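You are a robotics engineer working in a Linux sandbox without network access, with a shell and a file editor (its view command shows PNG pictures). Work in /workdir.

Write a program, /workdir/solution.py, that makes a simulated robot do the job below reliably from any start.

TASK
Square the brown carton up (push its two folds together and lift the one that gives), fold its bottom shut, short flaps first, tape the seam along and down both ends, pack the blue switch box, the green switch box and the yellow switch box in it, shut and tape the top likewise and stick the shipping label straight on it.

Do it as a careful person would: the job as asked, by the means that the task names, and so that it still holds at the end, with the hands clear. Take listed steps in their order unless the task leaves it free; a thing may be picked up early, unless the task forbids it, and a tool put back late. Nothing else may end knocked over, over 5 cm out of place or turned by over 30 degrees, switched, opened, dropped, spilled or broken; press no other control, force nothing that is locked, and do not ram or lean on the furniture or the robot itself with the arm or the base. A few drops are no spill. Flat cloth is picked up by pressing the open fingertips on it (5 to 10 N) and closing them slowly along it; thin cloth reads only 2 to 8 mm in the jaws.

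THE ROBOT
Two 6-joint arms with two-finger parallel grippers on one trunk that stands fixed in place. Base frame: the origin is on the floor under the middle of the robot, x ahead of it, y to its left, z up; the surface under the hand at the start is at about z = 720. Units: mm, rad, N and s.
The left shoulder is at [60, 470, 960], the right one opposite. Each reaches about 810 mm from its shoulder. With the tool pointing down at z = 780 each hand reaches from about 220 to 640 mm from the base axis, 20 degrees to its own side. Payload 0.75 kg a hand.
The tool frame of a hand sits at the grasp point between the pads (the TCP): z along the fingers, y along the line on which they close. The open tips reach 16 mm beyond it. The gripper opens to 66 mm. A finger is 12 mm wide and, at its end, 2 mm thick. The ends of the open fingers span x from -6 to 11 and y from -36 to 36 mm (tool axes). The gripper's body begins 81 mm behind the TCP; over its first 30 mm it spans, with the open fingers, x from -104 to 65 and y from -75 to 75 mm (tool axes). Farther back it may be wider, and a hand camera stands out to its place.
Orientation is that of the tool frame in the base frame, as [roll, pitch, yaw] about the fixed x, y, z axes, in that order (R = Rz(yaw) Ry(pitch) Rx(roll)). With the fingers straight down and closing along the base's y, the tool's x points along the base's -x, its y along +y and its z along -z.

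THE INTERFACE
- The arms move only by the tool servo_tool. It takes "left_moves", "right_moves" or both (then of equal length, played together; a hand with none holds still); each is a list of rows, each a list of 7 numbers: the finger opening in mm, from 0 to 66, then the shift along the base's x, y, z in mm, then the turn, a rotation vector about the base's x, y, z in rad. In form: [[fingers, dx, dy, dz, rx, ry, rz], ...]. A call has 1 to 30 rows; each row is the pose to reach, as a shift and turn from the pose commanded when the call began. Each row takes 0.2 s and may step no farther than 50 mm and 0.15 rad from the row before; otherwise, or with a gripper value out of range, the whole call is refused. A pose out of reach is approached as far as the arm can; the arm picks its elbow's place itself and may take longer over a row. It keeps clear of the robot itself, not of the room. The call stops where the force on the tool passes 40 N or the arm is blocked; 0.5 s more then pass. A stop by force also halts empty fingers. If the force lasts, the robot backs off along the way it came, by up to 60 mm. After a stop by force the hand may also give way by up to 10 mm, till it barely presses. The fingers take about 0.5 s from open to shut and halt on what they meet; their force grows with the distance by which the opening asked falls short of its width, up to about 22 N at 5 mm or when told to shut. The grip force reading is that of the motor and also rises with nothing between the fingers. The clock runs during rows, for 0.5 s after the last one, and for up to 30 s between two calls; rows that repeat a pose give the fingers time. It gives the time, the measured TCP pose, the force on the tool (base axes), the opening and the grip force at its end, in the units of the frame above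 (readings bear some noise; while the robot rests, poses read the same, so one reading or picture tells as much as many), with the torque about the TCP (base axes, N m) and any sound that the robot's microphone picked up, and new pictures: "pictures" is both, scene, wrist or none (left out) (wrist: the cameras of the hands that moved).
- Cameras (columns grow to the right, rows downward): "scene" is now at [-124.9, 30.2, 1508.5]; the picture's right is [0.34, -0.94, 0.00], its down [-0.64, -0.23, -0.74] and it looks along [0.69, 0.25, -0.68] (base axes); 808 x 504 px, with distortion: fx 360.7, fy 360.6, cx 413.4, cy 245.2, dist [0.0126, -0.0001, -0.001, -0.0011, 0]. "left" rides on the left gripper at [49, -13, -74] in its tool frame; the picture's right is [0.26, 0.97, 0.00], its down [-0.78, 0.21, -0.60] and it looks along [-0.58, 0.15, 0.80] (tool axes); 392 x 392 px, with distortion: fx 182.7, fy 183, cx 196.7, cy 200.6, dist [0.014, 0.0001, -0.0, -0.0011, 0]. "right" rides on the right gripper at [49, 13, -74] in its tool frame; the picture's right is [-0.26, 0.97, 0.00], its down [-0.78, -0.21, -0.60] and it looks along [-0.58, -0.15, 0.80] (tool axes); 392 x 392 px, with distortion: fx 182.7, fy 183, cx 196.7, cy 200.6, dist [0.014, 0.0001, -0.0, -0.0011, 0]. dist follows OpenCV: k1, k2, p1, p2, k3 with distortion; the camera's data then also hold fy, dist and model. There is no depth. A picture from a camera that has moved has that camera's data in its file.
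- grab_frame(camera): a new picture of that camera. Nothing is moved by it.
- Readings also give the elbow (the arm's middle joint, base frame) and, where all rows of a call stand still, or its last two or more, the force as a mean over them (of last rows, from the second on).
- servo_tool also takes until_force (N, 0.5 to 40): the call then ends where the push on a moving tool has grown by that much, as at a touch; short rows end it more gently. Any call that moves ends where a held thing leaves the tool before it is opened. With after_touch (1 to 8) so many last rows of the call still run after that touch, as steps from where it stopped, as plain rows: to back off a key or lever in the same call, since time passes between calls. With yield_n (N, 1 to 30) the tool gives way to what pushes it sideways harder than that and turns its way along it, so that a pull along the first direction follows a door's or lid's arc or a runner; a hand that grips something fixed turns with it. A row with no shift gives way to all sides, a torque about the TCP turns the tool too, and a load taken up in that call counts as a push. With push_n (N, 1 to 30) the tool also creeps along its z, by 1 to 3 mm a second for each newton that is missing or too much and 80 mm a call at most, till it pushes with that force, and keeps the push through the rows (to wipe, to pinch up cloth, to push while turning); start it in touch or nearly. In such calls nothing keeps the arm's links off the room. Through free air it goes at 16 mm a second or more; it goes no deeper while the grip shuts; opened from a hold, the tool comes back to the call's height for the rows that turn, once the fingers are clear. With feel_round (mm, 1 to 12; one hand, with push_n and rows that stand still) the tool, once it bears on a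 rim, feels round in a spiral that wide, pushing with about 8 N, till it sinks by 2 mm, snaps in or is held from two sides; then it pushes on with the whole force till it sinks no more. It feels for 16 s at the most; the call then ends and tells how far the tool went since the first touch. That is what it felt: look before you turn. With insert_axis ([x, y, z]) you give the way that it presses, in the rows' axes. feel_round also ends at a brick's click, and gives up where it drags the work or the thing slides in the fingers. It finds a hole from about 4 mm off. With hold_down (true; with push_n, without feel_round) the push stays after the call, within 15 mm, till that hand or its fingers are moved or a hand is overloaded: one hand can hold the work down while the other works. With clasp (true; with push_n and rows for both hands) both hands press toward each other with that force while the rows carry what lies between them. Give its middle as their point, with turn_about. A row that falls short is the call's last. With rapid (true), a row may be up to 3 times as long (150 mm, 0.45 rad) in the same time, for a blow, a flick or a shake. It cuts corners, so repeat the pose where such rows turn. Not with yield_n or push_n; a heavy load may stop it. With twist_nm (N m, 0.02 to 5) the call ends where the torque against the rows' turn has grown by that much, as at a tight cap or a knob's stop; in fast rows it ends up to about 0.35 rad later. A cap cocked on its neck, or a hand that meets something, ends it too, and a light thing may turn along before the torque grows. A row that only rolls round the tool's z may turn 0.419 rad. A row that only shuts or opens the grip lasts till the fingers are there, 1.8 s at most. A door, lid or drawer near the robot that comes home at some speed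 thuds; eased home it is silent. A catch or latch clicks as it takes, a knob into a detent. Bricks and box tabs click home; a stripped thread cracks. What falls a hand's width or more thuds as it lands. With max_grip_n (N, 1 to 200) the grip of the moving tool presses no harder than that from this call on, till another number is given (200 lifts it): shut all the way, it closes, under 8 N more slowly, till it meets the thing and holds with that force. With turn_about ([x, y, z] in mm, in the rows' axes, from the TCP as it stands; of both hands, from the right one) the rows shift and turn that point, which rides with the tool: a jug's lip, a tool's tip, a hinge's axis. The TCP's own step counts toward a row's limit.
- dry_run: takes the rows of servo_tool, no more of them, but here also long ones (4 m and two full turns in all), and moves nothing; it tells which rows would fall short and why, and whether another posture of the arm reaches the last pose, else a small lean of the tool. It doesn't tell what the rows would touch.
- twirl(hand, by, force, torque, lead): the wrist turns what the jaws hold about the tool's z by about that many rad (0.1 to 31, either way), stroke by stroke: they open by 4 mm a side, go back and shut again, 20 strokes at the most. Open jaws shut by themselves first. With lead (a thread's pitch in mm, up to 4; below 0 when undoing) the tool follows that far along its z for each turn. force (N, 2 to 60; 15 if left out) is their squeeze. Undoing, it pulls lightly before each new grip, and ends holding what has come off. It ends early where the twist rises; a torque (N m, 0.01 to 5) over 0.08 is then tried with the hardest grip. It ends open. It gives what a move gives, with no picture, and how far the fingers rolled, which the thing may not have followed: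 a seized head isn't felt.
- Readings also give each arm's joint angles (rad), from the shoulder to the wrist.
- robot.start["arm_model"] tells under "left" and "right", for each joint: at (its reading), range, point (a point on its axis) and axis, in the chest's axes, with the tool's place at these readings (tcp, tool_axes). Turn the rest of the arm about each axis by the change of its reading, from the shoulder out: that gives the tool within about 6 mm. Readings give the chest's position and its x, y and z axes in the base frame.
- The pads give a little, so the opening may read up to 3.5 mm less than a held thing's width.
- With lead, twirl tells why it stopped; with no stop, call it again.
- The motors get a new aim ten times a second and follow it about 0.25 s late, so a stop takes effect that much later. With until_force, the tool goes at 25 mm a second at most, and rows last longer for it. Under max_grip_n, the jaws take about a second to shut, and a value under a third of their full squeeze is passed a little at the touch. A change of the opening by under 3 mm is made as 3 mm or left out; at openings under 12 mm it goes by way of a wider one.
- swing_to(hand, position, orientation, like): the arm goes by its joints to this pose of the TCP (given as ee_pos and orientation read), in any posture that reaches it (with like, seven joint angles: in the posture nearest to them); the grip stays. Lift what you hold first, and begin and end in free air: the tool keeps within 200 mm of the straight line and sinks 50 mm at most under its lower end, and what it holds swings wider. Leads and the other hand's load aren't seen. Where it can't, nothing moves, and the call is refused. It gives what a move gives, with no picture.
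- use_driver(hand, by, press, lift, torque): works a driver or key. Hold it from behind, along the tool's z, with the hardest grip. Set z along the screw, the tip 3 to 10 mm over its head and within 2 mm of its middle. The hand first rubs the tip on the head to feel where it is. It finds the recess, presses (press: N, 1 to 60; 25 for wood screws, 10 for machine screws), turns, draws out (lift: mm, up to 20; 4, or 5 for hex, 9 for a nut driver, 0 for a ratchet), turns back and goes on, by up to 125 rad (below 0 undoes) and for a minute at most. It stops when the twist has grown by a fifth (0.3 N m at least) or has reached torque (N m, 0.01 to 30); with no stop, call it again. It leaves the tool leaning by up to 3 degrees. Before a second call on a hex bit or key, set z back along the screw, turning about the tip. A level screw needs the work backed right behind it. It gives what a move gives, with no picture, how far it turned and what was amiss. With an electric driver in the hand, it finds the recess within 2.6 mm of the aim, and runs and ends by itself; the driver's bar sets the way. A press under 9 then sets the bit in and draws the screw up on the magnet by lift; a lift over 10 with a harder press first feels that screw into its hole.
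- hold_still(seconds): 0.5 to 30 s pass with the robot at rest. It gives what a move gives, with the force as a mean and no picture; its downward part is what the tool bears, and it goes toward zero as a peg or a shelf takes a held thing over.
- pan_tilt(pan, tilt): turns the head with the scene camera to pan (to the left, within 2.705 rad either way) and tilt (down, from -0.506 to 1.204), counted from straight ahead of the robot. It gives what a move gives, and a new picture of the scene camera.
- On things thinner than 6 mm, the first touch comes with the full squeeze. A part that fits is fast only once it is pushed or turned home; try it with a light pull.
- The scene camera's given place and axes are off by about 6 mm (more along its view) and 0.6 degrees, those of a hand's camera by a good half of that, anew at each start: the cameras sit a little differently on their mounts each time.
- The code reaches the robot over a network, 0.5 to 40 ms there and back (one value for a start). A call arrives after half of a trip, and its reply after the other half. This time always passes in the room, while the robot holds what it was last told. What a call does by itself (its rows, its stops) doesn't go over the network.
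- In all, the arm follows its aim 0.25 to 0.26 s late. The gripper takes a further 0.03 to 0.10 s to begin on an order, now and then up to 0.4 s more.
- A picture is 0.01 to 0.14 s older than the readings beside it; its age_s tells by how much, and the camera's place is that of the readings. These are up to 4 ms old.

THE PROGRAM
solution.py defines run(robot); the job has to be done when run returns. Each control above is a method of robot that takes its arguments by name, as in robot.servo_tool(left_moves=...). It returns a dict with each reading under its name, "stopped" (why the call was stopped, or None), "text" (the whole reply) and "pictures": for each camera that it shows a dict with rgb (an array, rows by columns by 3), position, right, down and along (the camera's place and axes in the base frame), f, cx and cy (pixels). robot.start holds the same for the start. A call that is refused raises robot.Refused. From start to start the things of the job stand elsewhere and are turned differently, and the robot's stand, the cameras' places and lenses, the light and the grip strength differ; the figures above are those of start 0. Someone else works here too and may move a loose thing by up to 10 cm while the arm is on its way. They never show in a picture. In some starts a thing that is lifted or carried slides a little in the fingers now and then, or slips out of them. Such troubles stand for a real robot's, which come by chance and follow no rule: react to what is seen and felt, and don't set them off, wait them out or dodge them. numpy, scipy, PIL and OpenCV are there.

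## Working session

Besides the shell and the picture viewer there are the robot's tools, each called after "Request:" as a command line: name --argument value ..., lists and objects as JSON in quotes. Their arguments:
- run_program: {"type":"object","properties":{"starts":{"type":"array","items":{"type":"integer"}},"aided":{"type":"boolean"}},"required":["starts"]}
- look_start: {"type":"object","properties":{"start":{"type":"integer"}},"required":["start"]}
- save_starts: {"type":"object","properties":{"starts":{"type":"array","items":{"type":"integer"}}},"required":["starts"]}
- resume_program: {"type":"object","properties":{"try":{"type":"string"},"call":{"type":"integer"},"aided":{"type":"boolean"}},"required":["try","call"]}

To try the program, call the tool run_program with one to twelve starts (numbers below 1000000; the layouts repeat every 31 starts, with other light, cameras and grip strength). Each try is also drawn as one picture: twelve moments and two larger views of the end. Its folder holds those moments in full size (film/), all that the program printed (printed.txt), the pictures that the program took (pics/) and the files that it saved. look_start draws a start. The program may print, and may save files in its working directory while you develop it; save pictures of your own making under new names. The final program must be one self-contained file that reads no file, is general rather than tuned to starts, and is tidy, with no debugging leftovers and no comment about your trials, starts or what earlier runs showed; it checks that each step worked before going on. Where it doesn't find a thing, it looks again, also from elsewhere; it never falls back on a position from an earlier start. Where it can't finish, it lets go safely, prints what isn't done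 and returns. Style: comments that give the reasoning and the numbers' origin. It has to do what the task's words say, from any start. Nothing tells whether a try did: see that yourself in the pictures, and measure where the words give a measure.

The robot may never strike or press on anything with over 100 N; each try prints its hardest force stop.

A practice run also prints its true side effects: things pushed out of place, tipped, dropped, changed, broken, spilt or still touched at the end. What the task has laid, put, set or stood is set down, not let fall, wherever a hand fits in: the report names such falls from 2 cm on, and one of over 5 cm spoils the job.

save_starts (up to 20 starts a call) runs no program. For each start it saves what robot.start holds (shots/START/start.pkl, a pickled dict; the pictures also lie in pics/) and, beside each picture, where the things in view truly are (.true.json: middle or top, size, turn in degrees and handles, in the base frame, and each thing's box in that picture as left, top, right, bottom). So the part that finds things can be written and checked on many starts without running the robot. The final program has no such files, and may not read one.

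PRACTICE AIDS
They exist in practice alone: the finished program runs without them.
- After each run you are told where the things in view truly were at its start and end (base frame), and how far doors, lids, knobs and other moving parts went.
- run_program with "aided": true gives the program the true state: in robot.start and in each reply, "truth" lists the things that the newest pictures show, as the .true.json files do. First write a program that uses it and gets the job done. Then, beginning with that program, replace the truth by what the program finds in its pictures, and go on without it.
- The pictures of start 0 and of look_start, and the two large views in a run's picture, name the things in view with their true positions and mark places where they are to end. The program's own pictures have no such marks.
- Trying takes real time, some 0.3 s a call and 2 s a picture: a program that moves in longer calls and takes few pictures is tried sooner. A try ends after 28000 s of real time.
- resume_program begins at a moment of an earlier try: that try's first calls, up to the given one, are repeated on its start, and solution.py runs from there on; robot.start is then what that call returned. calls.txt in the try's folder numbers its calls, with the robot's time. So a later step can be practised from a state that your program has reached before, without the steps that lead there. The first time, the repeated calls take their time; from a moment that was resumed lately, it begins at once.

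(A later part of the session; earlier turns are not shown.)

View /workdir/v/a.png

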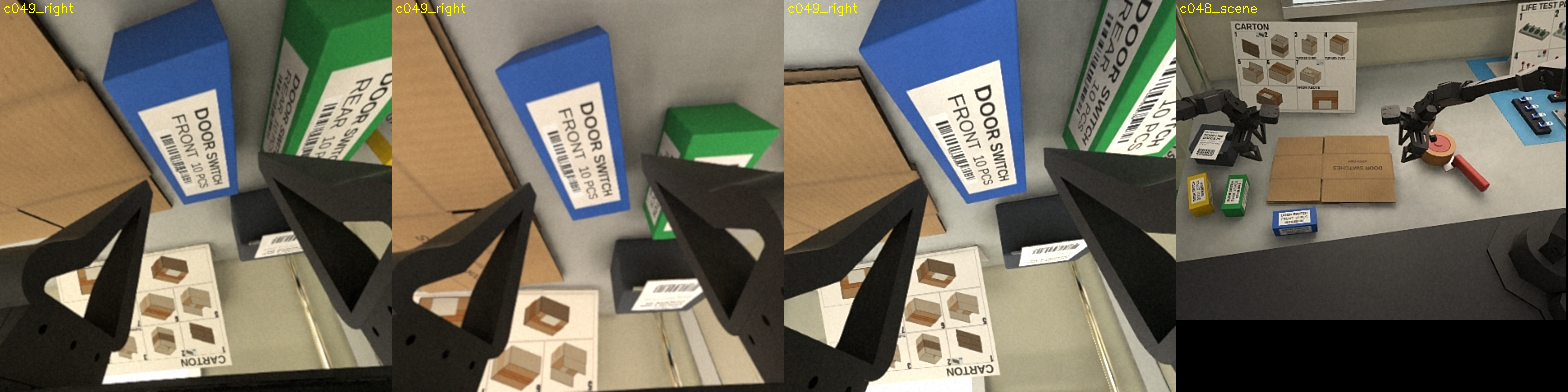

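```bash
cd /workdir; wc -l src/*.py; cat src/a_geom.py src/b_arm.py
```

```text
   143 src/a_geom.py
   207 src/b_arm.py
   205 src/c_vision.py
   100 src/d_things.py
   173 src/e_find.py
   102 src/f_travel.py
    83 src/g_survey.py
   143 src/h_job.py
   117 src/i_square.py
    84 src/j_shut.py
   191 src/k_tape.py
    46 src/l_turn.py
   205 src/m_pack.py
   104 src/n_label.py
   143 src/o_room.py
   141 src/p_run.py
  2187 total
import heapq
import itertools

import cv2
import numpy as np
from scipy.spatial.transform import Rotation

cv2.setNumThreads(1)

# ----------------------------------------------------------------------------------------------
# Geometry.  Millimetres, radians and newtons in the base frame; a pose is (point, rotation).
# ----------------------------------------------------------------------------------------------
X, Y, Z = np.eye(3)
DEG = np.pi / 180
BENCH = 720.0                      # height of the bench top


def vec(*values):
    return np.array(values, float)


def norm(v):
    return float(np.linalg.norm(v))


def unit(v):
    return np.asarray(v, float) / norm(v)


def wrap(angle, period=2 * np.pi):
    return (angle + period / 2) % period - period / 2


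def rot_x(a):
    c, s = np.cos(a), np.sin(a)
    return np.array([[1, 0, 0], [0, c, -s], [0, s, c]])


def rot_y(a):
    c, s = np.cos(a), np.sin(a)
    return np.array([[c, 0, s], [0, 1, 0], [-s, 0, c]])


def rot_z(a):
    c, s = np.cos(a), np.sin(a)
    return np.array([[c, -s, 0], [s, c, 0], [0, 0, 1]])


def from_rotvec(v):
    return cv2.Rodrigues(np.asarray(v, float))[0]


def to_rotvec(R):
    return Rotation.from_matrix(R).as_rotvec()


def from_rpy(rpy):
    return rot_z(rpy[2]) @ rot_y(rpy[1]) @ rot_x(rpy[0])


def heading(v):
    return float(np.arctan2(v[1], v[0]))


def level(angle):
    """The level unit vector with this heading."""
    return vec(np.cos(angle), np.sin(angle), 0)


def compose(a, b):
    return a[0] + a[1] @ b[0], a[1] @ b[1]


def invert(a):
    return -a[1].T @ a[0], a[1].T


# ----------------------------------------------------------------------------------------------
# The arms.  Link lengths and joint ranges are those of robot.start["arm_model"].
# ----------------------------------------------------------------------------------------------
SIDE = {"left": 1, "right": -1}
UPPER_ARM, FOREARM, HAND = vec(59.55, 0, 300), 300.0, 199.7
JOINT_LOW = vec(-3.054, -1.815, 0.035, -3.054, -1.833, -3.054)
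JOINT_HIGH = vec(3.054, 1.222, 3.107, 3.054, 2.199, 3.054)
TOOL_IN_LINK = np.array([[0, 0, 1.0], [0, 1, 0], [-1, 0, 0]])
TIP = vec(2.5, 0, 16)              # middle of the shut fingers' ends, tool frame


def aim(azimuth, dip, roll=0.0):
    """Tool rotation, from degrees: the fingers point to azimuth and dip below the level; without
    roll they close level and the hand's camera hangs underneath."""
    return rot_z(azimuth * DEG) @ rot_y(dip * DEG) @ rot_x(roll * DEG) @ TOOL_IN_LINK


def shoulder(side):
    return vec(60, 470 * SIDE[side], 960)


def chain(side, q):
    """TCP, tool rotation, and a point on and the direction of each joint's axis."""
    s, base = -SIDE[side], shoulder(side)
    waist = rot_z(s * q[0])
    upper = waist @ rot_y(q[1])
    fore = upper @ rot_y(q[2] - np.pi / 2)
    rolled = fore @ rot_x(s * q[3])
    hand = rolled @ rot_y(q[4])
    elbow = base + upper @ UPPER_ARM
    wrist = elbow + fore[:, 0] * FOREARM
    points = np.array([base, base, elbow, wrist, wrist, wrist])
    axes = np.array([s * Z, waist[:, 1], waist[:, 1], s * fore[:, 0], rolled[:, 1], s * hand[:, 0]])
    return wrist + hand[:, 0] * HAND, hand @ rot_x(s * q[5]) @ TOOL_IN_LINK, points, axes


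def forward(side, q):
    return chain(side, q)[:2]


def inverse(side, p, R, near=None):
    """Elbow-up joint angles for a pose, in the wrist posture nearest to `near`; None out of reach."""
    s, upper = -SIDE[side], norm(UPPER_ARM)
    w = p - R[:, 2] * HAND - shoulder(side)
    d = norm(w)
    if not 30 < d < upper + FOREARM - 0.01:
        return None
    kink = np.arctan2(UPPER_ARM[0], UPPER_ARM[2])
    lift = np.arctan2(np.hypot(w[0], w[1]), w[2]) - kink \
        - np.arccos((upper ** 2 + d ** 2 - FOREARM ** 2) / (2 * upper * d))
    bend = np.pi + kink - np.arccos((upper ** 2 + FOREARM ** 2 - d ** 2) / (2 * upper * FOREARM))
    M = (rot_z(heading(w)) @ rot_y(lift + bend - np.pi / 2)).T @ R @ TOOL_IN_LINK.T
    twist, roll = s * np.arctan2(M[1, 0], -M[2, 0]), s * np.arctan2(M[0, 1], M[0, 2])
    pitch = np.arccos(np.clip(M[0, 0], -1, 1))
    q = vec(s * heading(w), lift, bend, twist, pitch, roll)
    return q if near is None else min(q, flipped(q), key=lambda c: np.abs(c - near).sum())


def flipped(q):
    """The other wrist posture for the same pose."""
    return vec(*q[:3], wrap(q[3] + np.pi), -q[4], wrap(q[5] + np.pi))


def joint_room(q):
    """How far the joints are from their nearest end; below 0 if the pose cannot be taken."""
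    return -1.0 if q is None else float(np.minimum(q - JOINT_LOW, JOINT_HIGH - q).min())
# The joints are springs with dry friction.  Both were measured from commanded against read
# angles in free air; the link masses (kg) are those that explain the sag.
GIVE = vec(11.5, 5.0, 4.2, 11.0, 6.0, 85.0) * 1e-3     # rad for each N m
STICK = vec(1.5, 3.5, 7.0, 3.5, 3.5, 3.0) * 1e-3       # rad by which a moving joint trails
STICK_PER_NM = vec(0, 2.9, 0, 0, 0, 0) * 1e-3
OPEN = 66.0


class Failed(Exception):
    """A step did not work and cannot be put right."""


class Jammed(Failed):
    """A hand met something that it should not have, or lost what it held."""


class Arm:
    """One arm, in true coordinates: the readings' errors are constant joint offsets, which the
    survey finds, and sag and friction are added to each command beforehand."""

    def __init__(self, rig, side):
        self.rig, self.side = rig, side
        self.offset = np.zeros(6)          # true joint angles less those read
        self.mount = np.zeros(6)           # true camera place less the given one, tool frame
        self.goal = self.read()            # true joint angles last aimed at
        self.sent = forward(side, self.goal)   # the pose that the controller holds
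        self.sense = np.zeros(6)           # which way each joint last moved, -1 to 1
        self.opening = OPEN
        self.unload()

    def unload(self):
        self.point = TIP                   # where the tool pushes, tool frame
        self.load = None                   # (kg, centre in the tool frame) of a held thing
        self.held = ()                     # balls round that thing, tool frame

    def read(self):
        return np.delete(np.array(self.rig.reading[self.side + "_joint angles"], float), 2)

    @property
    def pose(self):
        return forward(self.side, self.read() + self.offset)

    @property
    def target(self):
        return forward(self.side, self.goal)

    @property
    def tip(self):
        p, R = self.pose
        return p + R @ TIP

    @property
    def force(self):
        return np.array(self.rig.reading[self.side + "_ft_force"], float)

    @property
    def width(self):
        return float(self.rig.reading[self.side + "_grip_width"])

    def command(self, q, sense, push):
        """The pose to ask for so that the joints come to q and the tool pushes with `push`."""
        p, R, points, axes = chain(self.side, q)
        weights = [(0.25, 0.3 * points[1] + 0.7 * points[2], 2), (0.33, 0.4 * points[2] + 0.6 * points[3], 3),
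                   (0.48, points[3] + R @ vec(-10, 0, 90), 6)]
        if self.load:
            weights.append((self.load[0], p + R @ self.load[1], 6))
        torque = np.zeros(6)
        for kg, centre, joints in weights:
            torque[:joints] += (np.cross(centre - points, -9.81 * kg * Z) * axes).sum(1)[:joints] / 1000
        pushing = (np.cross(p + R @ self.point - points, push) * axes).sum(1) / 1000
        lead = (STICK + STICK_PER_NM * np.abs(torque)) * sense + GIVE * (pushing - torque)
        return forward(self.side, np.clip(q - self.offset + lead, JOINT_LOW + 0.003, JOINT_HIGH - 0.003))

    def solve(self, p, R, near=None):
        q = inverse(self.side, np.asarray(p, float), R, self.goal if near is None else near)
        if q is None or joint_room(q - self.offset) < 0:
            raise Failed(f"the {self.side} hand cannot reach {np.round(p)}")
        return q

    def plan(self, poses):
        """Joint angles for the first pose, in the wrist posture from which all of them can be
        followed with the most room to spare, and that room."""
        first = inverse(self.side, *poses[0][:2])
        if first is None:
            return None, -1.0
        options = []
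        for start in (first, flipped(first)):
            q, room = start, joint_room(start - self.offset)
            for (p, R, *_), (p2, R2, *_) in zip(poses, poses[1:]):
                turn = to_rotvec(R2 @ R.T)
                count = 1 + int(max(norm(p2 - p) / 15, norm(turn) / 0.06))
                for k in np.arange(1, count + 1) / count:
                    q, before = inverse(self.side, p + (p2 - p) * k, from_rotvec(turn * k) @ R, q), q
                    if q is None:
                        return None, -1.0
                    room = min(room, joint_room(q - self.offset), 0.9 - np.abs(q - before).max())
            options.append((min(room, 0.25) - 0.002 * np.abs(start - self.goal).sum(), start, room))
        return max(options, key=lambda option: option[0])[1:]


class Rig:
    """The robot: both arms, played together, and the cameras."""

    def __init__(self, robot):
        self.robot, self.reading = robot, robot.start
        self.left, self.right = Arm(self, "left"), Arm(self, "right")
        self.arms = (self.left, self.right)
        self.head = np.zeros(6)            # true place of the scene camera less the given one
        self.sounds = []                   # all that the microphone has picked up

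    def call(self, name, **arguments):
        reply = getattr(self.robot, name)(**arguments)
        if "left_joint angles" in reply:
            self.reading = reply
        self.sounds += (reply.get("heard") or "").replace(",", " ").split()
        return reply

    def play(self, rows, push=None, rest=0, **options):
        """Play rows of (joint angles, opening), as many for each arm.  False if the robot stopped."""
        plans = {}
        for arm, steps in rows.items():
            force = np.zeros(3) if push is None else np.asarray(push.get(arm, np.zeros(3)), float)
            q_before, sense, plans[arm] = arm.goal, arm.sense, []
            for q, opening in list(steps) + [steps[-1]] * rest:
                sense = np.clip(sense + (q - q_before) / 0.002, -1, 1)
                plans[arm].append((q, opening, sense, arm.command(q, sense, force)))
                q_before = q
        plans = self._within_step_limits(plans)
        count = len(next(iter(plans.values())))
        for first in range(0, count, 30):
            moves = {arm.side + "_moves": [
                [float(opening), *map(float, p - arm.sent[0]), *map(float, to_rotvec(R @ arm.sent[1].T))]
                for _, opening, _, (p, R) in plan[first:first + 30]] for arm, plan in plans.items()}
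            stopped = self.call("servo_tool", **moves, **options)["stopped"]
            for arm, plan in plans.items():
                arm.goal, arm.opening, arm.sense, arm.sent = plan[first:first + 30][-1]
                if stopped:
                    arm.goal, arm.sent = arm.read() + arm.offset, forward(arm.side, arm.read())
                    arm.sense = np.zeros(6)
            for arm in self.arms:
                if arm.load and arm.width < 8:
                    arm.unload()
                    raise Jammed(f"the {arm.side} hand has lost what it held")
            if stopped:
                return False
        return True

    @staticmethod
    def _within_step_limits(plans):
        """Split any row that the added corrections made longer than servo_tool allows."""
        result = {arm: [] for arm in plans}
        before = {arm: arm.sent for arm in plans}
        for row in zip(*plans.values()):
            steps = {arm: (entry[3][0] - before[arm][0], to_rotvec(entry[3][1] @ before[arm][1].T))
                     for arm, entry in zip(plans, row)}
            parts = 1 + int(max(max(norm(d) / 48, norm(v) / 0.14) for d, v in steps.values()))
            for arm, entry in zip(plans, row):
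                (p, R), (d, v) = before[arm], steps[arm]
                result[arm] += [(*entry[:3], (p + d * k / parts, from_rotvec(v * k / parts) @ R))
                                for k in range(1, parts + 1)]
                before[arm] = entry[3]
        return result

    def move(self, paths, speed=150.0, **options):
        """Straight lines through poses, or (point, rotation, opening), as many for each arm."""
        rows = {arm: [] for arm in paths}
        now = {arm: (*arm.target, arm.opening, arm.goal) for arm in paths}
        for stage in zip(*paths.values()):
            legs = {arm: (np.asarray(to[0], float) - now[arm][0], to_rotvec(to[1] @ now[arm][1].T))
                    for arm, to in zip(paths, stage)}
            # A row lasts 0.2 s; a turn counts as the way of a point 250 mm from its axis.
            count = max(1, *(int(np.ceil(max(norm(d), 250 * norm(v)) / (0.2 * speed) - 0.01))
                             for d, v in legs.values()))
            for arm, to in zip(paths, stage):
                (p, R, opening, q), (d, v) = now[arm], legs[arm]
                opening = to[2] if len(to) > 2 else opening
                for k in range(1, count + 1):
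                    q = arm.solve(p + d * k / count, from_rotvec(v * k / count) @ R, q)
                    rows[arm].append((q, opening))
                now[arm] = (p + d, to[1], opening, q)
        return self.play(rows, **options)

    def swing(self, goals, **options):
        """Go by the joints to these angles: the way for large changes of posture."""
        count = 1
        for arm, q in goals.items():
            way = [forward(arm.side, arm.goal + (q - arm.goal) * k / 8) for k in range(9)]
            count = max(count, *(int(np.ceil(8 * max(norm(b[0] - a[0]) / 42, norm(to_rotvec(b[1] @ a[1].T)) / 0.13)))
                                 for a, b in zip(way, way[1:])), int(np.abs(q - arm.goal).max() / 0.15))
        return self.play({arm: [(arm.goal + (q - arm.goal) * k / count, arm.opening) for k in range(1, count + 1)]
                          for arm, q in goals.items()}, **options)

    def grip(self, arm, opening, **options):
        return self.play({arm: [(arm.goal, opening)]}, **options)

    def resync(self, arm):
        """servo_tool's rows count from a pose that it does not tell; swing_to sets that pose."""
        p, R = arm.command(arm.goal, arm.sense, np.zeros(3))
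        self.call("swing_to", hand=arm.side, position=[float(v) for v in p],
                  orientation=[float(v) for v in Rotation.from_matrix(R).as_euler("xyz")],
                  like=[float(v) for v in np.insert(arm.goal - arm.offset, 2, 0)])
        arm.sent = (p, R)

    def look(self, name="scene"):
        """A new picture, with its camera where it truly is."""
        picture = self.call("grab_frame", camera=name)["pictures"][name]
        return Camera(picture, self, name)
```

```bash
cd /workdir; cat src/h_job.py src/i_square.py; cat build.py; cat dev/full.py; cat brief.sh show.sh
```

```text
# ----------------------------------------------------------------------------------------------
# The state of the job, and what all its steps need.
# ----------------------------------------------------------------------------------------------
# Where the carton stands to be shut and taped: both hands reach all of it, each from its own end.
WORK = vec(420, -200, -70 * DEG)
AMPLE = 10.0       # mm of room that count as enough on a straight move


class Job:
    def __init__(self, rig):
        self.rig, self.left, self.right = rig, rig.left, rig.right
        self.carton = None
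        self.places = {}                   # of the boxes, the "gun" and the "label", while on the bench
        self.gun_home = None

    def shapes(self, *left_out):
        """The loose things."""
        shapes = [bulk_of(name, place) for name, place in self.places.items() if name not in left_out]
        return shapes + ([] if "carton" in left_out else [self.carton.shape()])

    def things(self, *left_out):
        """All that an arm has to keep clear of."""
        return joined(FURNITURE, *self.shapes(*left_out), *([] if "bench" in left_out else [BENCH_TOP]))

    def park(self, *arms):
        for arm in arms or (self.right, self.left):
            travel(arm, PARKED, self.things())

    def merit(self, arm, path, obstacles, first=0):
        """The room round the arm on this path, in mm, or that left in the joints if it is scarcer."""
        joints = arm.plan(path)[1]
        if joints <= 0:
            return -np.inf
        postures = [inverse(arm.side, *pose[:2]) for pose in path]
        balls = np.vstack([arm_balls(arm, q, *pose[2:]) for q, pose in zip(postures[first:], path[first:])])
        bend = min(q[4] for q in postures)                 # a straight wrist may flip over
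        return min(80 * joints, 50 * bend, clearance(balls, obstacles))

    def best(self, arm, paths, *left_out):
        """The first of these paths that has ample room, or else the roomiest."""
        obstacles, merits = self.things(*left_out), []
        for path in paths:
            merits.append(self.merit(arm, path, obstacles))
            if merits[-1] > AMPLE:
                break
        return paths[int(np.argmax(merits))]

    def begin(self, paths):
        """Bring each hand to the first pose of its path, in a posture that suits all of it."""
        postures = {arm: arm.plan(path) for arm, path in paths.items()}
        for arm, (q, room) in postures.items():
            if room < 0:
                raise Failed(f"the {arm.side} hand cannot reach its work")
        for arm, (q, _) in postures.items():
            travel(arm, q, self.things())
            if len(paths[arm][0]) > 2 and paths[arm][0][2] != arm.opening:
                self.rig.grip(arm, paths[arm][0][2])

    def move(self, paths, speed=150.0, **options):
        """A move in which nothing should stop the hands."""
        if not self.rig.move(paths, speed, **options):
            raise Jammed(f"a hand was stopped: {self.rig.reading['stopped']}")

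    def back_off(self, arm, by, speed=120.0):
        self.move({arm: [raised(arm.target, by)]}, speed)

    def let_go(self, arm, opening=OPEN):
        arm.unload()
        self.rig.grip(arm, opening, rest=1)

    def withdraw(self, *arms):
        """After a mishap: get each hand away from what it is at, upward or backward as there is room."""
        obstacles = self.things()
        for arm in arms or (self.right, self.left):
            if np.abs(arm.goal - PARKED).max() < 0.01:
                continue
            if not arm.load:
                self.let_go(arm, max(arm.opening, min(arm.width + 14, OPEN)))
            back = -arm.target[1][:, 2]
            paths = [[arm.target] + [raised(arm.target, k * way) for k in (0.3, 0.6, 1)]
                     for way in (150 * Z, 90 * back + 40 * Z, 70 * Z, 50 * back)]
            path = max(paths, key=lambda p: sum(self.merit(arm, [p[0], pose], obstacles, 1) for pose in p[1:]))
            if arm.plan(path)[1] > 0:
                self.rig.move({arm: path[1:]}, 80)
            self.rig.resync(arm)

    def note(self, name, place):
        """A thing was not where it was thought to be, but here; None if that is not known."""
        self.places.pop(name, None)
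        if place is not None:
            self.places[name] = place

    def look_round(self, *arms):
        """With the arms out of the way, bring the places of the loose things up to date."""
        self.park(*arms)
        camera, carton = self.rig.look(), self.carton.shape()

        def hidden(name, place):           # partly behind the carton, a thing seems to lie elsewhere
            shape = bulk_of(name, place)
            return (carton.depth(camera.p, shape.points(*shape.outline(camera, 25)[:2]) - camera.p) < 1).mean() > 0.15

        for name, known in self.places.items():
            place = find_thing(camera, name)
            if place is not None and not (hidden(name, known) and hidden(name, place)):
                self.places[name] = place
        return camera

    def search(self, name, *arms):
        """The place of a loose thing: as the head sees it, or else one of these hands from over the bench."""
        self.park(*arms)
        place = find_thing(self.rig.look(), name)
        for arm, spot in ((self.right, (450, -480)), (self.left, (450, 170)), (self.right, (620, -280)), (self.left, (580, 0))):
            if place is None and arm in (arms or self.rig.arms):
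                spot = vec(*spot, BENCH)
                self.begin({arm: [viewing(spot, aim(heading(spot - shoulder(arm.side)) / DEG, 105), 400)]})
                place = find_thing(self.rig.look(arm.side), name)
                self.park(arm)
        if place is None:
            raise Failed(f"the {name} is not to be found")
        return place

    def find_carton(self, **unknown):
        """Look for the carton as it should now be, first with the arms where they are."""
        for attempt in range(3):
            if attempt:
                self.park()
            if attempt == 2:
                unknown.update(within=220.0, turn=88)
            found = find_carton(self.rig.look(), self.carton, **unknown)
            if found:
                self.carton = found
                return found
        raise Failed("the carton is not to be seen as it should be")

    def carton_stayed(self):
        """With the hands about to touch it: is the carton still where it was seen?"""
        found, fit = refit([self.rig.look()], self.carton)
        return fit.share > 0.25 and norm((found.place - self.carton.place) * (1, 1, 130)) < 6


def together(*stages):
    """Paths for both hands from stages that each give a pose for both."""
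    return {arm: [stage[arm] for stage in stages] for arm in stages[0]}
# ----------------------------------------------------------------------------------------------
# Squaring the carton up, and standing it on its top flaps.
# ----------------------------------------------------------------------------------------------
# With the camera underneath, these edges of the fingertips lead and hang lowest; tool frame.
TIP_LEADING, TIP_LOWEST = vec(-3, 0, 16), vec(8.5, 0, 16)
# The creases spring back by two fifths, so the carton is pushed to their stop at 135.  For that its left
# fold is lifted, or the left wall would lean on the hand.  Each stage: corner angle, tilt of the
# front wall, its shift toward the right, dips of the left and the right hand, and the push in N.
OPENING = ((25, 0, 0, 73, 80, 10), (45, 0, 15, 70, 86, 7), (65, 0, 35, 64, 90, 5), (82, 0, 55, 52, 90, 4),
           (100, 15, 65, 46, 90, 4), (120, 35, 70, 45, 84, 4), (135, 50, 70, 45, 76, 4))
EASING = ((115, 26, 70, 44, 84), (100, 8, 70, 43, 88), (92, 0, 70, 43, 88))
CORNERS = [angle * DEG for angle in (2, 25, 50, 70, 90)]       # to try in looking how far it has opened


def fold_hands(job, place, corner, tilt, shift, left_dip, right_dip, gap=0.0):
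    """Open hands at the two folds of a carton that lay flat at this place; angles in degrees."""
    along, corner, tilt = level(place[2]), corner * DEG, tilt * DEG
    pivot = on_bench(place, CARD)[0] + along * ((LENGTH - WIDTH) / 2 + shift)     # the front wall's right end
    left = pivot - LENGTH * (along * np.cos(tilt) - Z * np.sin(tilt))
    right = pivot + WIDTH * (along * np.cos(corner - tilt) + Z * np.sin(corner - tilt))
    hands = {}
    for arm, fold, azimuth, dip in ((job.left, left - along * (gap + 2), place[2] / DEG, left_dip),
                                    (job.right, right + along * gap, place[2] / DEG + 180, right_dip)):
        R = aim(azimuth, dip)
        p = fold - R @ TIP_LEADING
        p[2] = max(fold[2] - 1.5, BENCH + 2) - (R @ TIP_LOWEST)[2]
        hands[arm] = (p, R, OPEN)
    return hands


def fold_stages(job, place, corner=0.0):
    """All the poses of squaring up, from above the folds on."""
    dips = [np.interp(corner, [0] + [s[0] for s in OPENING], [73] + [s[n] for s in OPENING]) for n in (3, 4)]
    beside = fold_hands(job, place, corner, 0, 0, *dips, gap=10)
    return [{arm: raised(pose, 70) for arm, pose in beside.items()}, beside] \
        + [fold_hands(job, place, *stage[:5]) for stage in OPENING + EASING if stage[0] > corner]


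def squeeze(job, hands, newtons, **options):
    """Push the folds together.  False if the hands ran on, as they do once a fold has slipped by."""
    way = unit(hands[job.right][0] - hands[job.left][0])
    job.move(together(hands), 60, push={job.left: newtons * way, job.right: -newtons * way}, **options)
    ran_on = sum(SIDE[arm.side] * (arm.pose[0] - arm.target[0]) @ way for arm in hands)
    return ran_on < 4 + 0.8 * newtons


def square_up(job, force):
    """True if the carton now stands open.  An earlier try may have left it part of the way."""
    corner = job.carton.corner / DEG if job.carton.corner > 8 * DEG else 0.0
    place = job.carton.place + WIDTH / 2 * (1 - np.cos(corner * DEG)) * level(job.carton.place[2])
    stages = fold_stages(job, place, corner)
    job.begin(together(*stages))
    if not job.carton_stayed():
        return False
    job.left.point = job.right.point = TIP_LEADING
    job.move(together(stages[1]), 80)
    # The right fold is the one that gives: lifted a little, the folded walls part under the push.
    flat, lifted = (fold_hands(job, place, angle, 0, 0, 73, 73) for angle in (corner, max(corner, 10)))
    parting = ((flat, 4), (flat, 13), (lifted, 13), (lifted, (13 + force) / 2), (lifted, force)) if corner < 20 else ()
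    held = all(squeeze(job, hands, newtons, rest=1) for hands, newtons in parting) \
        and all(squeeze(job, fold_hands(job, place, *stage[:5]), stage[5]) for stage in OPENING if stage[0] > corner)
    if held:
        job.rig.call("hold_still", seconds=15)     # card creeps while it is held
        for stage in EASING:
            squeeze(job, fold_hands(job, place, *stage), 2)
        job.carton = Carton("lying", place + level(place[2]) * (EASING[-1][2] - WIDTH / 2 * (1 - np.cos(80 * DEG))), 80 * DEG)
    apart = 10 * level(place[2])
    job.move({job.left: [raised(job.left.target, by) for by in (5 * Z - apart, 70 * Z - 2.5 * apart)],
              job.right: [raised(job.right.target, by) for by in (4 * Z + (5 if held else 1) * apart, 60 * Z + 8 * apart)]}, 80)
    job.left.point = job.right.point = TIP
    job.park()
    job.find_carton(corners=CORNERS, within=80.0, turn=16)
    return job.carton.corner > 60 * DEG


UPPER_FLAPS = np.r_[[0.1] * 4, [0] * 4]


def hoist_hand(carton, edge, turn, bend, lift, roll):
    """The hand that pinches the back wall's free flap, bent outward by `bend`, with the carton
    turned so far from lying to standing (both in degrees) about the front top flap's edge, and
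    that edge so high over the given place."""
    p, R = on_bench(edge, lift)
    R = R @ rot_x(SQUARE - turn * DEG)
    crease = p + R @ vec(0, WIDTH * np.sin(carton.corner) + 1.5 * CARD, LONG_CREASE + carton.foot)
    R = R @ rot_x(-bend * DEG)
    return hand_at(crease + R[:, 2] * 48, R @ aim(90, 90, roll), 0.0)


def stand_up(job, stance):
    arm, carton = job.right, job.carton
    goal = vec(*WORK[:2], carton.place[2] + wrap(WORK[2] - carton.place[2], np.pi))
    here = carton.place + carton.foot * level(carton.place[2] + SQUARE)
    there = goal - (WIDTH / 2 * np.sin(carton.corner) + CARD) * level(goal[2] + SQUARE)
    # Dragged sideways the carton would fold up again, so it is carried, and then turned about its
    # edge, which does not slide.  The flap is bent at first to keep the hand off the robot's
    # table, and later so that its spring turns the hanging carton ahead of that arc.
    stages = ((here, 0, 35, 0), (here, 16, 19, 0), (here, 32, 3, 25), (there, 52, 30, 15),
              (there, 70, 15, 3), (there, 90, 0, 0))
    outward, paths = carton.pose[1][:, 2], []
    for roll in (-90, 90):
        hoist = [hoist_hand(carton, *stage, roll) for stage in stages]
        # The lower finger goes in under the level flap, and lifts it as the fingers shut.
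        paths.append([(*raised(hoist[0], out * outward - down * Z)[:2], opening)
                      for out, down, opening in ((100, 22, OPEN), (0, 22, OPEN), (0, 10, 25))] + hoist)
    path = max(paths, key=lambda poses: arm.plan(poses)[1])
    job.begin({arm: path})
    if not job.carton_stayed():
        return
    job.move({arm: path[1:2]}, 80)
    job.move({arm: path[2:4]}, 25, rest=2)
    say('   pinch',arm.width)
    job.move({arm: path[4:]}, 90)
    say('   pinch',arm.width)
    job.carton = carton.changed(stance=stance, place=goal)
    job.rig.grip(arm, 30, rest=1)
    job.back_off(arm, 70)
#!/usr/bin/env python3
"""build.py [script.py [resume_try call]] : library + dev harness + script -> solution.py ; 'final' -> library only"""
import sys,glob
lib='\n\n'.join(open(f).read().rstrip('\n')+'\n' for f in sorted(glob.glob('/workdir/src/*.py')))
open('/workdir/dev/lib.py','w').write(lib)
if len(sys.argv)>1:
    if sys.argv[1]=='final': out=lib
    else:
        res=repr((sys.argv[2],int(sys.argv[3]))) if len(sys.argv)>3 else 'None'
        out=lib+'\n\nRESUME='+res+'\n'+open('/workdir/dev/harness.py').read()+'\n\n'+open(sys.argv[1]).read().replace('#GUN',open('/workdir/dev/gun.py').read())
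    compile(out,'solution.py','exec'); open('/workdir/solution.py','w').write(out)
SPY=()
def main(rig,job):
    work(job,FIRST); rig.look(); rig.T('label','blue','green','yellow','gun')
FIRST=0
#!/bin/bash
# brief.sh RUN : the gist of each log
for d in /workdir/runs/$1*; do echo "--- $(basename $d)"; grep -E "${G:-STEP|TROUBLE|GAVE|survey|room|slide|shift|pinch|tape |home|inside|label \[|calls|line [0-9]|Error|heard.*(thud|crack)|tight}" $d/log.txt | sed 's/array//g;s/  */ /g;s/== STEP \([0-9]\).* call/S\1@/' | cut -c1-${W:-110} | tr '\n' '|' | cut -c1-${C:-2500}; echo; done
#!/bin/bash
# show.sh RUN [cols scale crop] : log + montage of scene pictures
d=$(ls -d /workdir/runs/$1* | head -1); cut -c1-${W:-175} $d/log.txt | tail -${N:-60}
python3 /workdir/mont.py /workdir/v/a.png ${2:-4} ${3:-1} $(ls $d/c*_scene.png | tail -${M:-12} | sed "s/\$/:${4:-180,100,620,400}/")
```

```bash
cd /workdir; cat src/c_vision.py src/d_things.py
```

```text
# ----------------------------------------------------------------------------------------------
# Seeing.  Things are sets of blocks of known size; their outlines are fitted to colour edges.
# ----------------------------------------------------------------------------------------------
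# Colour as (log R/G, log G/B), which shading hardly changes, and its spread over lights and cameras.
HUES = {"carton": ((0.22, 0.37), 0.13), "blue": ((-0.62, -0.68), 0.38), "green": ((-0.95, 0.62), 0.42),
        "yellow": ((0.22, 1.3), 0.5), "red": ((1.0, 0.12), 0.38), "roll": ((0.42, 0.72), 0.2)}


class Camera:
    """A picture and where it was taken from."""

    def __init__(self, picture, rig, name):
        self.name, self.rgb, self.maps = name, picture["rgb"], {}
        self.focal, self.centre = vec(picture["f"], picture["fy"]), vec(picture["cx"], picture["cy"])
        self.lens = np.array(picture["dist"], float)
        u, _, v = np.linalg.svd(np.column_stack([picture["right"], picture["down"], picture["along"]]))
        self.given = (np.array(picture["position"], float), u @ v)
        if name == "scene":
            self.place(rig.head)
        else:
            arm = getattr(rig, name)
            self.joints = arm.read()
            self.in_tool = compose(invert(forward(name, self.joints)), self.given)
            self.place(arm.mount, arm.offset)

    def place(self, error, offset=None):
        """Put the camera where these errors of its mount and of the arm's joints have it."""
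        p, R = self.given if offset is None else self.in_tool
        self.p, self.R = p + error[:3], from_rotvec(error[3:]) @ R
        if offset is not None:
            self.p, self.R = compose(forward(self.name, self.joints + offset), (self.p, self.R))
        return self

    def _distort(self, xy):
        x, y, (k1, k2, p1, p2, k3) = xy[..., 0], xy[..., 1], self.lens
        r2 = np.minimum(x * x + y * y, 9)
        gain = 1 + r2 * (k1 + r2 * (k2 + r2 * k3))
        return np.stack([x * gain + 2 * p1 * x * y + p2 * (r2 + 2 * x * x),
                         y * gain + 2 * p2 * x * y + p1 * (r2 + 2 * y * y)], -1)

    def project(self, points):
        local = (np.asarray(points, float) - self.p) @ self.R
        return self._distort(local[..., :2] / np.maximum(local[..., 2:], 1e-3)) * self.focal + self.centre

    def rays(self, pixels):
        wanted = (np.asarray(pixels, float) - self.centre) / self.focal
        xy = wanted
        for _ in range(4):
            xy = xy + wanted - self._distort(xy)
        return np.concatenate([xy, np.ones_like(xy[..., :1])], -1) @ self.R.T

    def shows(self, pixels, rim=3):
        size = vec(*self.rgb.shape[1::-1])
        return ((pixels >= rim) & (pixels <= size - 1 - rim)).all(-1)

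    def map(self, name):
        """Brightness ("light"), or how like a named colour each pixel is, from 0 to 1."""
        if name not in self.maps:
            if name == "light":
                result = self.rgb.max(2)
            elif name == "white":          # measured against the brightest patches in view
                light = cv2.GaussianBlur(self.rgb.min(2).astype(np.float32), (0, 0), 0.6)
                result = np.clip(light / np.percentile(light, 90), 0, 1.2)
            elif name == "votes":          # for brown or against; black, the robot in the way, has none
                result = (2 * np.clip(1.3 * self.map("carton"), 0, 1) - 1) * (self.map("light") > 80)
            elif name == "hue":
                logs = np.log(cv2.GaussianBlur(self.rgb.astype(np.float32), (0, 0), 0.6) + 8)
                result = logs[..., :2] - logs[..., 1:]
            else:
                hue, spread = HUES[name]
                away = self.map("hue") - np.float32(hue)
                if name == "yellow":           # only too little blue sets it apart from brown
                    away = np.dstack([2.5 * away[..., 0], np.minimum(away[..., 1], 0)])
                result = np.clip(1.2 - np.linalg.norm(away, axis=-1) / (2 * spread), 0, 1)
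            self.maps[name] = result.astype(np.float32)
        return self.maps[name]

    def sample(self, name, pixels):
        pixels = np.clip(pixels, -10, 2000).astype(np.float32)
        flat = pixels.ndim == 2
        values = cv2.remap(self.map(name), pixels[None] if flat else pixels, None, cv2.INTER_LINEAR)
        return values[0] if flat else values

    def at(self, name, points):
        return self.sample(name, self.project(points))


class Shape:
    """Blocks of one colour: centres, and axes as columns that are half a side long."""

    def __init__(self, colour, centres, axes):
        self.colour, self.centres, self.axes = colour, np.array(centres, float), np.array(axes, float)

    def posed(self, pose):
        return Shape(self.colour, pose[0] + self.centres @ pose[1].T, pose[1] @ self.axes)

    def points(self, block, local):
        return self.centres[block] + np.einsum("nij,nj->ni", self.axes[block], local)

    def depth(self, origin, rays):
        """How far along each ray the shape is met; infinite where it is missed."""
        back = np.linalg.inv(self.axes)
        start = np.einsum("nij,nj->ni", back, origin - self.centres)
        way = np.einsum("nij,mj->mni", back, rays)
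        way = np.where(np.abs(way) < 1e-12, 1e-12, way)
        a, b = (-1 - start) / way, (1 - start) / way
        enter, leave = np.minimum(a, b).max(-1), np.maximum(a, b).min(-1)
        return np.where((enter < leave) & (enter > 0), enter, np.inf).min(1)

    def distance(self, points):
        """From each point to the nearest block; below 0 inside it."""
        half = np.linalg.norm(self.axes, axis=1)
        local = np.einsum("nij,...ni->...nj", self.axes / half[:, None], points[..., None, :] - self.centres)
        beyond = np.abs(local) - half
        return (np.linalg.norm(np.maximum(beyond, 0), axis=-1) + np.minimum(beyond.max(-1), 0)).min(-1)

    def outline(self, camera, spacing=8.0):
        """Points of the outline in the picture: their block, place in it, pixel and outward normal."""
        blocks, places, tangents = [], [], []
        eyes = np.linalg.solve(self.axes, (camera.p - self.centres)[..., None])[..., 0]
        for n, eye in enumerate(eyes):
            for k, i, j in ((0, 1, 2), (1, 2, 0), (2, 0, 1)):
                half = norm(self.axes[n][:, k])
                count = int(2 * half / spacing)
                for si, sj in ((1, 1), (1, -1), (-1, 1), (-1, -1)):
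                    if count and (si * eye[i] > 1) != (sj * eye[j] > 1):
                        local = np.empty((count, 3))
                        local[:, k], local[:, i], local[:, j] = (np.arange(count) + 0.5) / count * 2 - 1, si, sj
                        blocks += [n] * count
                        places.append(local)
                        tangents.append(np.tile(self.axes[n][:, k] / half, (count, 1)))
        blocks, places = np.array(blocks), np.vstack(places)
        points = self.points(blocks, places)
        pixels = camera.project(points)
        normals = (camera.project(points + np.vstack(tangents)) - pixels)[:, ::-1] * (1, -1)
        inward = camera.project(points + 0.01 * (self.centres[blocks] - points)) - pixels
        normals *= (-np.sign((inward * normals).sum(1)) / (np.linalg.norm(normals, axis=1) + 1e-9))[:, None]
        keep = ((points - camera.p) @ camera.R[:, 2] > 20) & camera.shows(pixels)
        for out in (0.15, 2.5):            # an edge with more of the shape just beyond it shows no contrast
            keep[keep] = np.isinf(self.depth(camera.p, camera.rays(pixels[keep] + out * normals[keep])))
        return blocks[keep], places[keep], pixels[keep], normals[keep]


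def block(colour, size, centre=(0, 0, 0)):
    return Shape(colour, [centre], [np.diag(size) / 2])


def joined(*shapes):
    return Shape("all", np.vstack([s.centres for s in shapes]), np.vstack([s.axes for s in shapes]))


def find_edges(camera, colour, pixels, normals, reach):
    """Along each normal, where the colour ends.  Ends against black are the arms in the way."""
    steps = np.arange(-reach - 3, reach + 3.01, 0.5)
    line = pixels[:, None] + normals[:, None] * steps[None, :, None]
    light, shown = camera.sample("light", line), camera.shows(line, 0)
    kernel = np.float32([[0.4, 0.6, 0.8, 1, 1, 1, 0, -1, -1, -1, -0.8, -0.6, -0.4]]) / 4.8
    drop = cv2.filter2D(camera.sample(colour, line), -1, kernel)[:, 6:-6]
    drop = drop * shown[:, 12:] * shown[:, :-12]
    if colour != "red":            # the red parts of the gun are rimmed with black
        drop = drop * (light[:, 12:] > np.maximum(0.5 * light[:, :-12], 45))
    steps = steps[6:-6]
    best = np.argmax(drop * (1 - 0.4 * (steps / reach) ** 2), 1)
    inner, row = np.clip(best, 1, len(steps) - 2), np.arange(len(best))
    a, b, c = drop[row, inner - 1], drop[row, inner], drop[row, inner + 1]
    fine = np.clip(0.5 * (a - c) / np.minimum(a - 2 * b + c, -1e-6), -1, 1)
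    return steps[inner] + 0.5 * fine, (b > 0.25) & (best == inner) & (a > 0) & (c > 0)


class Fit:
    """Adjusts numbers till the outlines of scene(numbers), a list of (camera, shape), lie on the
    pictures' edges.  `spread` is how far each number may well be from `prior`."""

    def __init__(self, scene, start, spread, reaches=(16, 10, 6, 4, 3), prior=None, spacing=8.0):
        x, spread = np.array(start, float), np.array(spread, float)
        prior = x.copy() if prior is None else np.array(prior, float)
        for reach in reaches:
            matches, self.expected = [], 0
            for camera, shape in scene(x):
                blocks, places, pixels, normals = shape.outline(camera, spacing)
                if len(pixels):
                    self.expected += len(pixels)
                    away, found = find_edges(camera, shape.colour, pixels, normals, reach)
                    pixels = pixels + normals * away[:, None]
                    blocks, places, pixels, normals = blocks[found], places[found], pixels[found], normals[found]
                matches.append((blocks, places, pixels, normals))

            def misses(numbers):
                return np.concatenate([((camera.project(shape.points(b, local)) - pixels) * normals).sum(1)
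                                       for (camera, shape), (b, local, pixels, normals) in zip(scene(numbers), matches)])

            miss = misses(x)
            slope = np.stack([(misses(x + step * 1e-3) - miss) * 1e3 for step in np.diag(spread)], 1)
            scale, change = max(reach / 5, 0.6), np.zeros(len(x))
            for round_ in range(8):        # false matches fade out by their weights
                weight = (1 + ((miss + slope @ change) / (scale * (3 if round_ < 2 else 1.5))) ** 2) ** -2 / (2 * scale) ** 2
                normal = slope.T @ (slope * weight[:, None]) + np.eye(len(x))
                change = -np.linalg.solve(normal, slope.T @ (weight * miss) + (x - prior) / spread)
            x = x + change * spread
        self.x, self.matches = x, matches
        self.doubt = np.sqrt(np.diag(np.linalg.inv(normal))) * spread
        self.misses = miss + slope @ change
        self.hits = int((np.abs(self.misses) < 1.2).sum())
        self.share = self.hits / max(self.expected, 1)
        scene(x)
# ----------------------------------------------------------------------------------------------
# The things of the job, with the sizes measured on them.  A place is (x, y, heading).
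# ----------------------------------------------------------------------------------------------
LENGTH, WIDTH, FLAP, CARD = 220.0, 160.0, 80.0, 3.5    # the carton's inside, its flaps, its card
LONG_CREASE, SHORT_CREASE = 51.0, 47.0     # from half height; the long flaps close over the short
FOLDED, SQUARE = 2 * DEG, 90 * DEG         # the angle at a fold; a shut flap has turned by SQUARE too
FRONT, LEFT, BACK, RIGHT = range(4)
BOX = vec(115, 52, 46)
BOXES = ("blue", "green", "yellow")        # in the task's order
LABEL, FEEDER_TOP = vec(114, 76, 0.3), BENCH + 75


def on_bench(place, height=0.0):
    """The pose of a place at this height over the bench."""
    return vec(place[0], place[1], BENCH + height), rot_z(place[2])


class Carton:
    """The carton as last seen.  Its frame lies in its middle: x toward the right (short) wall, y
    toward the back (long) wall, z toward the flaps to be shut next.  It is "lying" on its front
    wall, "inverted" on its open top flaps, or "upright" on its shut bottom.  Flap angles count
    inward from in line with the wall: the upper four, then the lower four."""

    def __init__(self, stance, place, corner=SQUARE, upper=(0, 0, 0, 0)):
        self.stance, self.place, self.corner = stance, np.array(place, float), corner
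        self.flaps = np.r_[upper, [SQUARE * (stance == "upright")] * 4].astype(float)

    def changed(self, **values):
        other = Carton(self.stance, self.place)
        other.__dict__.update(self.__dict__, **values)
        return other

    @property
    def foot(self):
        """From its middle down to what it stands on, or will stand on."""
        return LONG_CREASE + (CARD / 2 if self.flaps[4] > SQUARE / 2 else FLAP)

    @property
    def pose(self):
        if self.stance == "lying":
            p, R = on_bench(self.place, CARD + WIDTH / 2 * np.sin(self.corner))
            return p, R @ rot_x(SQUARE)
        return on_bench(self.place, self.foot)

    def walls(self):
        """For each wall: its middle, direction, inward normal, half length and crease height."""
        slant, normal = level(self.corner), level(self.corner - SQUARE)
        return [(middle - inward * CARD / 2, along, inward, half, crease) for middle, along, inward, half, crease in (
            (-WIDTH / 2 * slant, X, Y, LENGTH / 2, LONG_CREASE), (-LENGTH / 2 * X, slant, normal, WIDTH / 2, SHORT_CREASE),
            (WIDTH / 2 * slant, X, -Y, LENGTH / 2, LONG_CREASE), (LENGTH / 2 * X, slant, -normal, WIDTH / 2, SHORT_CREASE))]

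    def shape(self, pose=None):
        """The four walls, then the eight flaps, which 6 mm slots keep apart."""
        walls = self.walls()
        centres = [middle for middle, *_ in walls]
        axes = [np.column_stack([along * half, Z * crease, inward * CARD / 2]) for _, along, inward, half, crease in walls]
        for n, angle in enumerate(self.flaps):
            (middle, along, inward, half, crease), end = walls[n % 4], Z * (1 if n < 4 else -1)
            out, face = end * np.cos(angle) + inward * np.sin(angle), inward * np.cos(angle) - end * np.sin(angle)
            centres.append(middle + end * crease + out * FLAP / 2)
            axes.append(np.column_stack([along * (half - 3), out * FLAP / 2, face * CARD / 2]))
        return Shape("carton", centres, axes).posed(pose or self.pose)

    def at(self, x, y, height):
        """A point of the standing carton; the height counts from the upper long creases."""
        p, R = self.pose
        return p + R @ vec(x, y, LONG_CREASE + height)

    def on_flap(self, wall, degrees, radius, along=0.0, off=0.0):
        """A point so far off the outer face of an upper flap at this angle, and that face's normal."""
        (p, R), (middle, direction, inward, _, crease) = self.pose, self.walls()[wall]
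        out = Z * np.cos(degrees * DEG) + inward * np.sin(degrees * DEG)
        face = Z * np.sin(degrees * DEG) - inward * np.cos(degrees * DEG)
        return p + R @ (middle + direction * along + Z * crease + out * radius + face * (CARD / 2 + off)), R @ face


def box_shape(colour, place, lift=0.0):
    return block(colour, BOX).posed(on_bench(place, BOX[2] / 2 + lift))


def drum(colour, radius, height, centre, sides=16):
    """An upright cylinder, as blocks that make up a polygon."""
    half = np.diag([radius * 0.99, radius * np.tan(np.pi / sides), height / 2])
    return Shape(colour, [centre] * (sides // 2), [rot_z(2 * np.pi * k / sides) @ half for k in range(sides // 2)])


# Tape gun frame: origin on the roll's axis, in the plane of the side that it lies on; x from the
# handle toward the roller, z along the roll's axis.
GUN = (block("red", (126, 19, 26), (-124, -26.3, 30)), drum("red", 36.2, 0.5, (0, 0, 55)), drum("roll", 53, 49, (0, 0, 28.5)))
GUN_BULK = joined(block("gun", (130, 24, 44), (-122, -27, 24)), drum("gun", 53, 58, (0, 0, 29), 8), block("gun", (90, 52, 58), (75, -48, 29)))
ROLLER, ROLLER_RADIUS = vec(106, -59, 28), 12.0

# The label's frame: its middle, x toward the feeder's back.  The feeder stands 26 mm behind it.
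LABEL_SHAPE = block("white", LABEL, (0, 0, FEEDER_TOP - BENCH))
FEEDER_BULK = block("feeder", (122, 122, 75), (26, 0, 37.5))

# The robot's own table, and the nearest that the instruction board and the wall stand.
FURNITURE = joined(block("room", (800, 1600, 400), (-195, 0, 635)), block("room", (200, 760, 400), (820, -170, 900)),
                   block("room", (200, 3000, 1200), (1000, 0, 1000)))
BENCH_TOP = block("room", (1800, 3000, 200), (500, 0, BENCH - 100))
```

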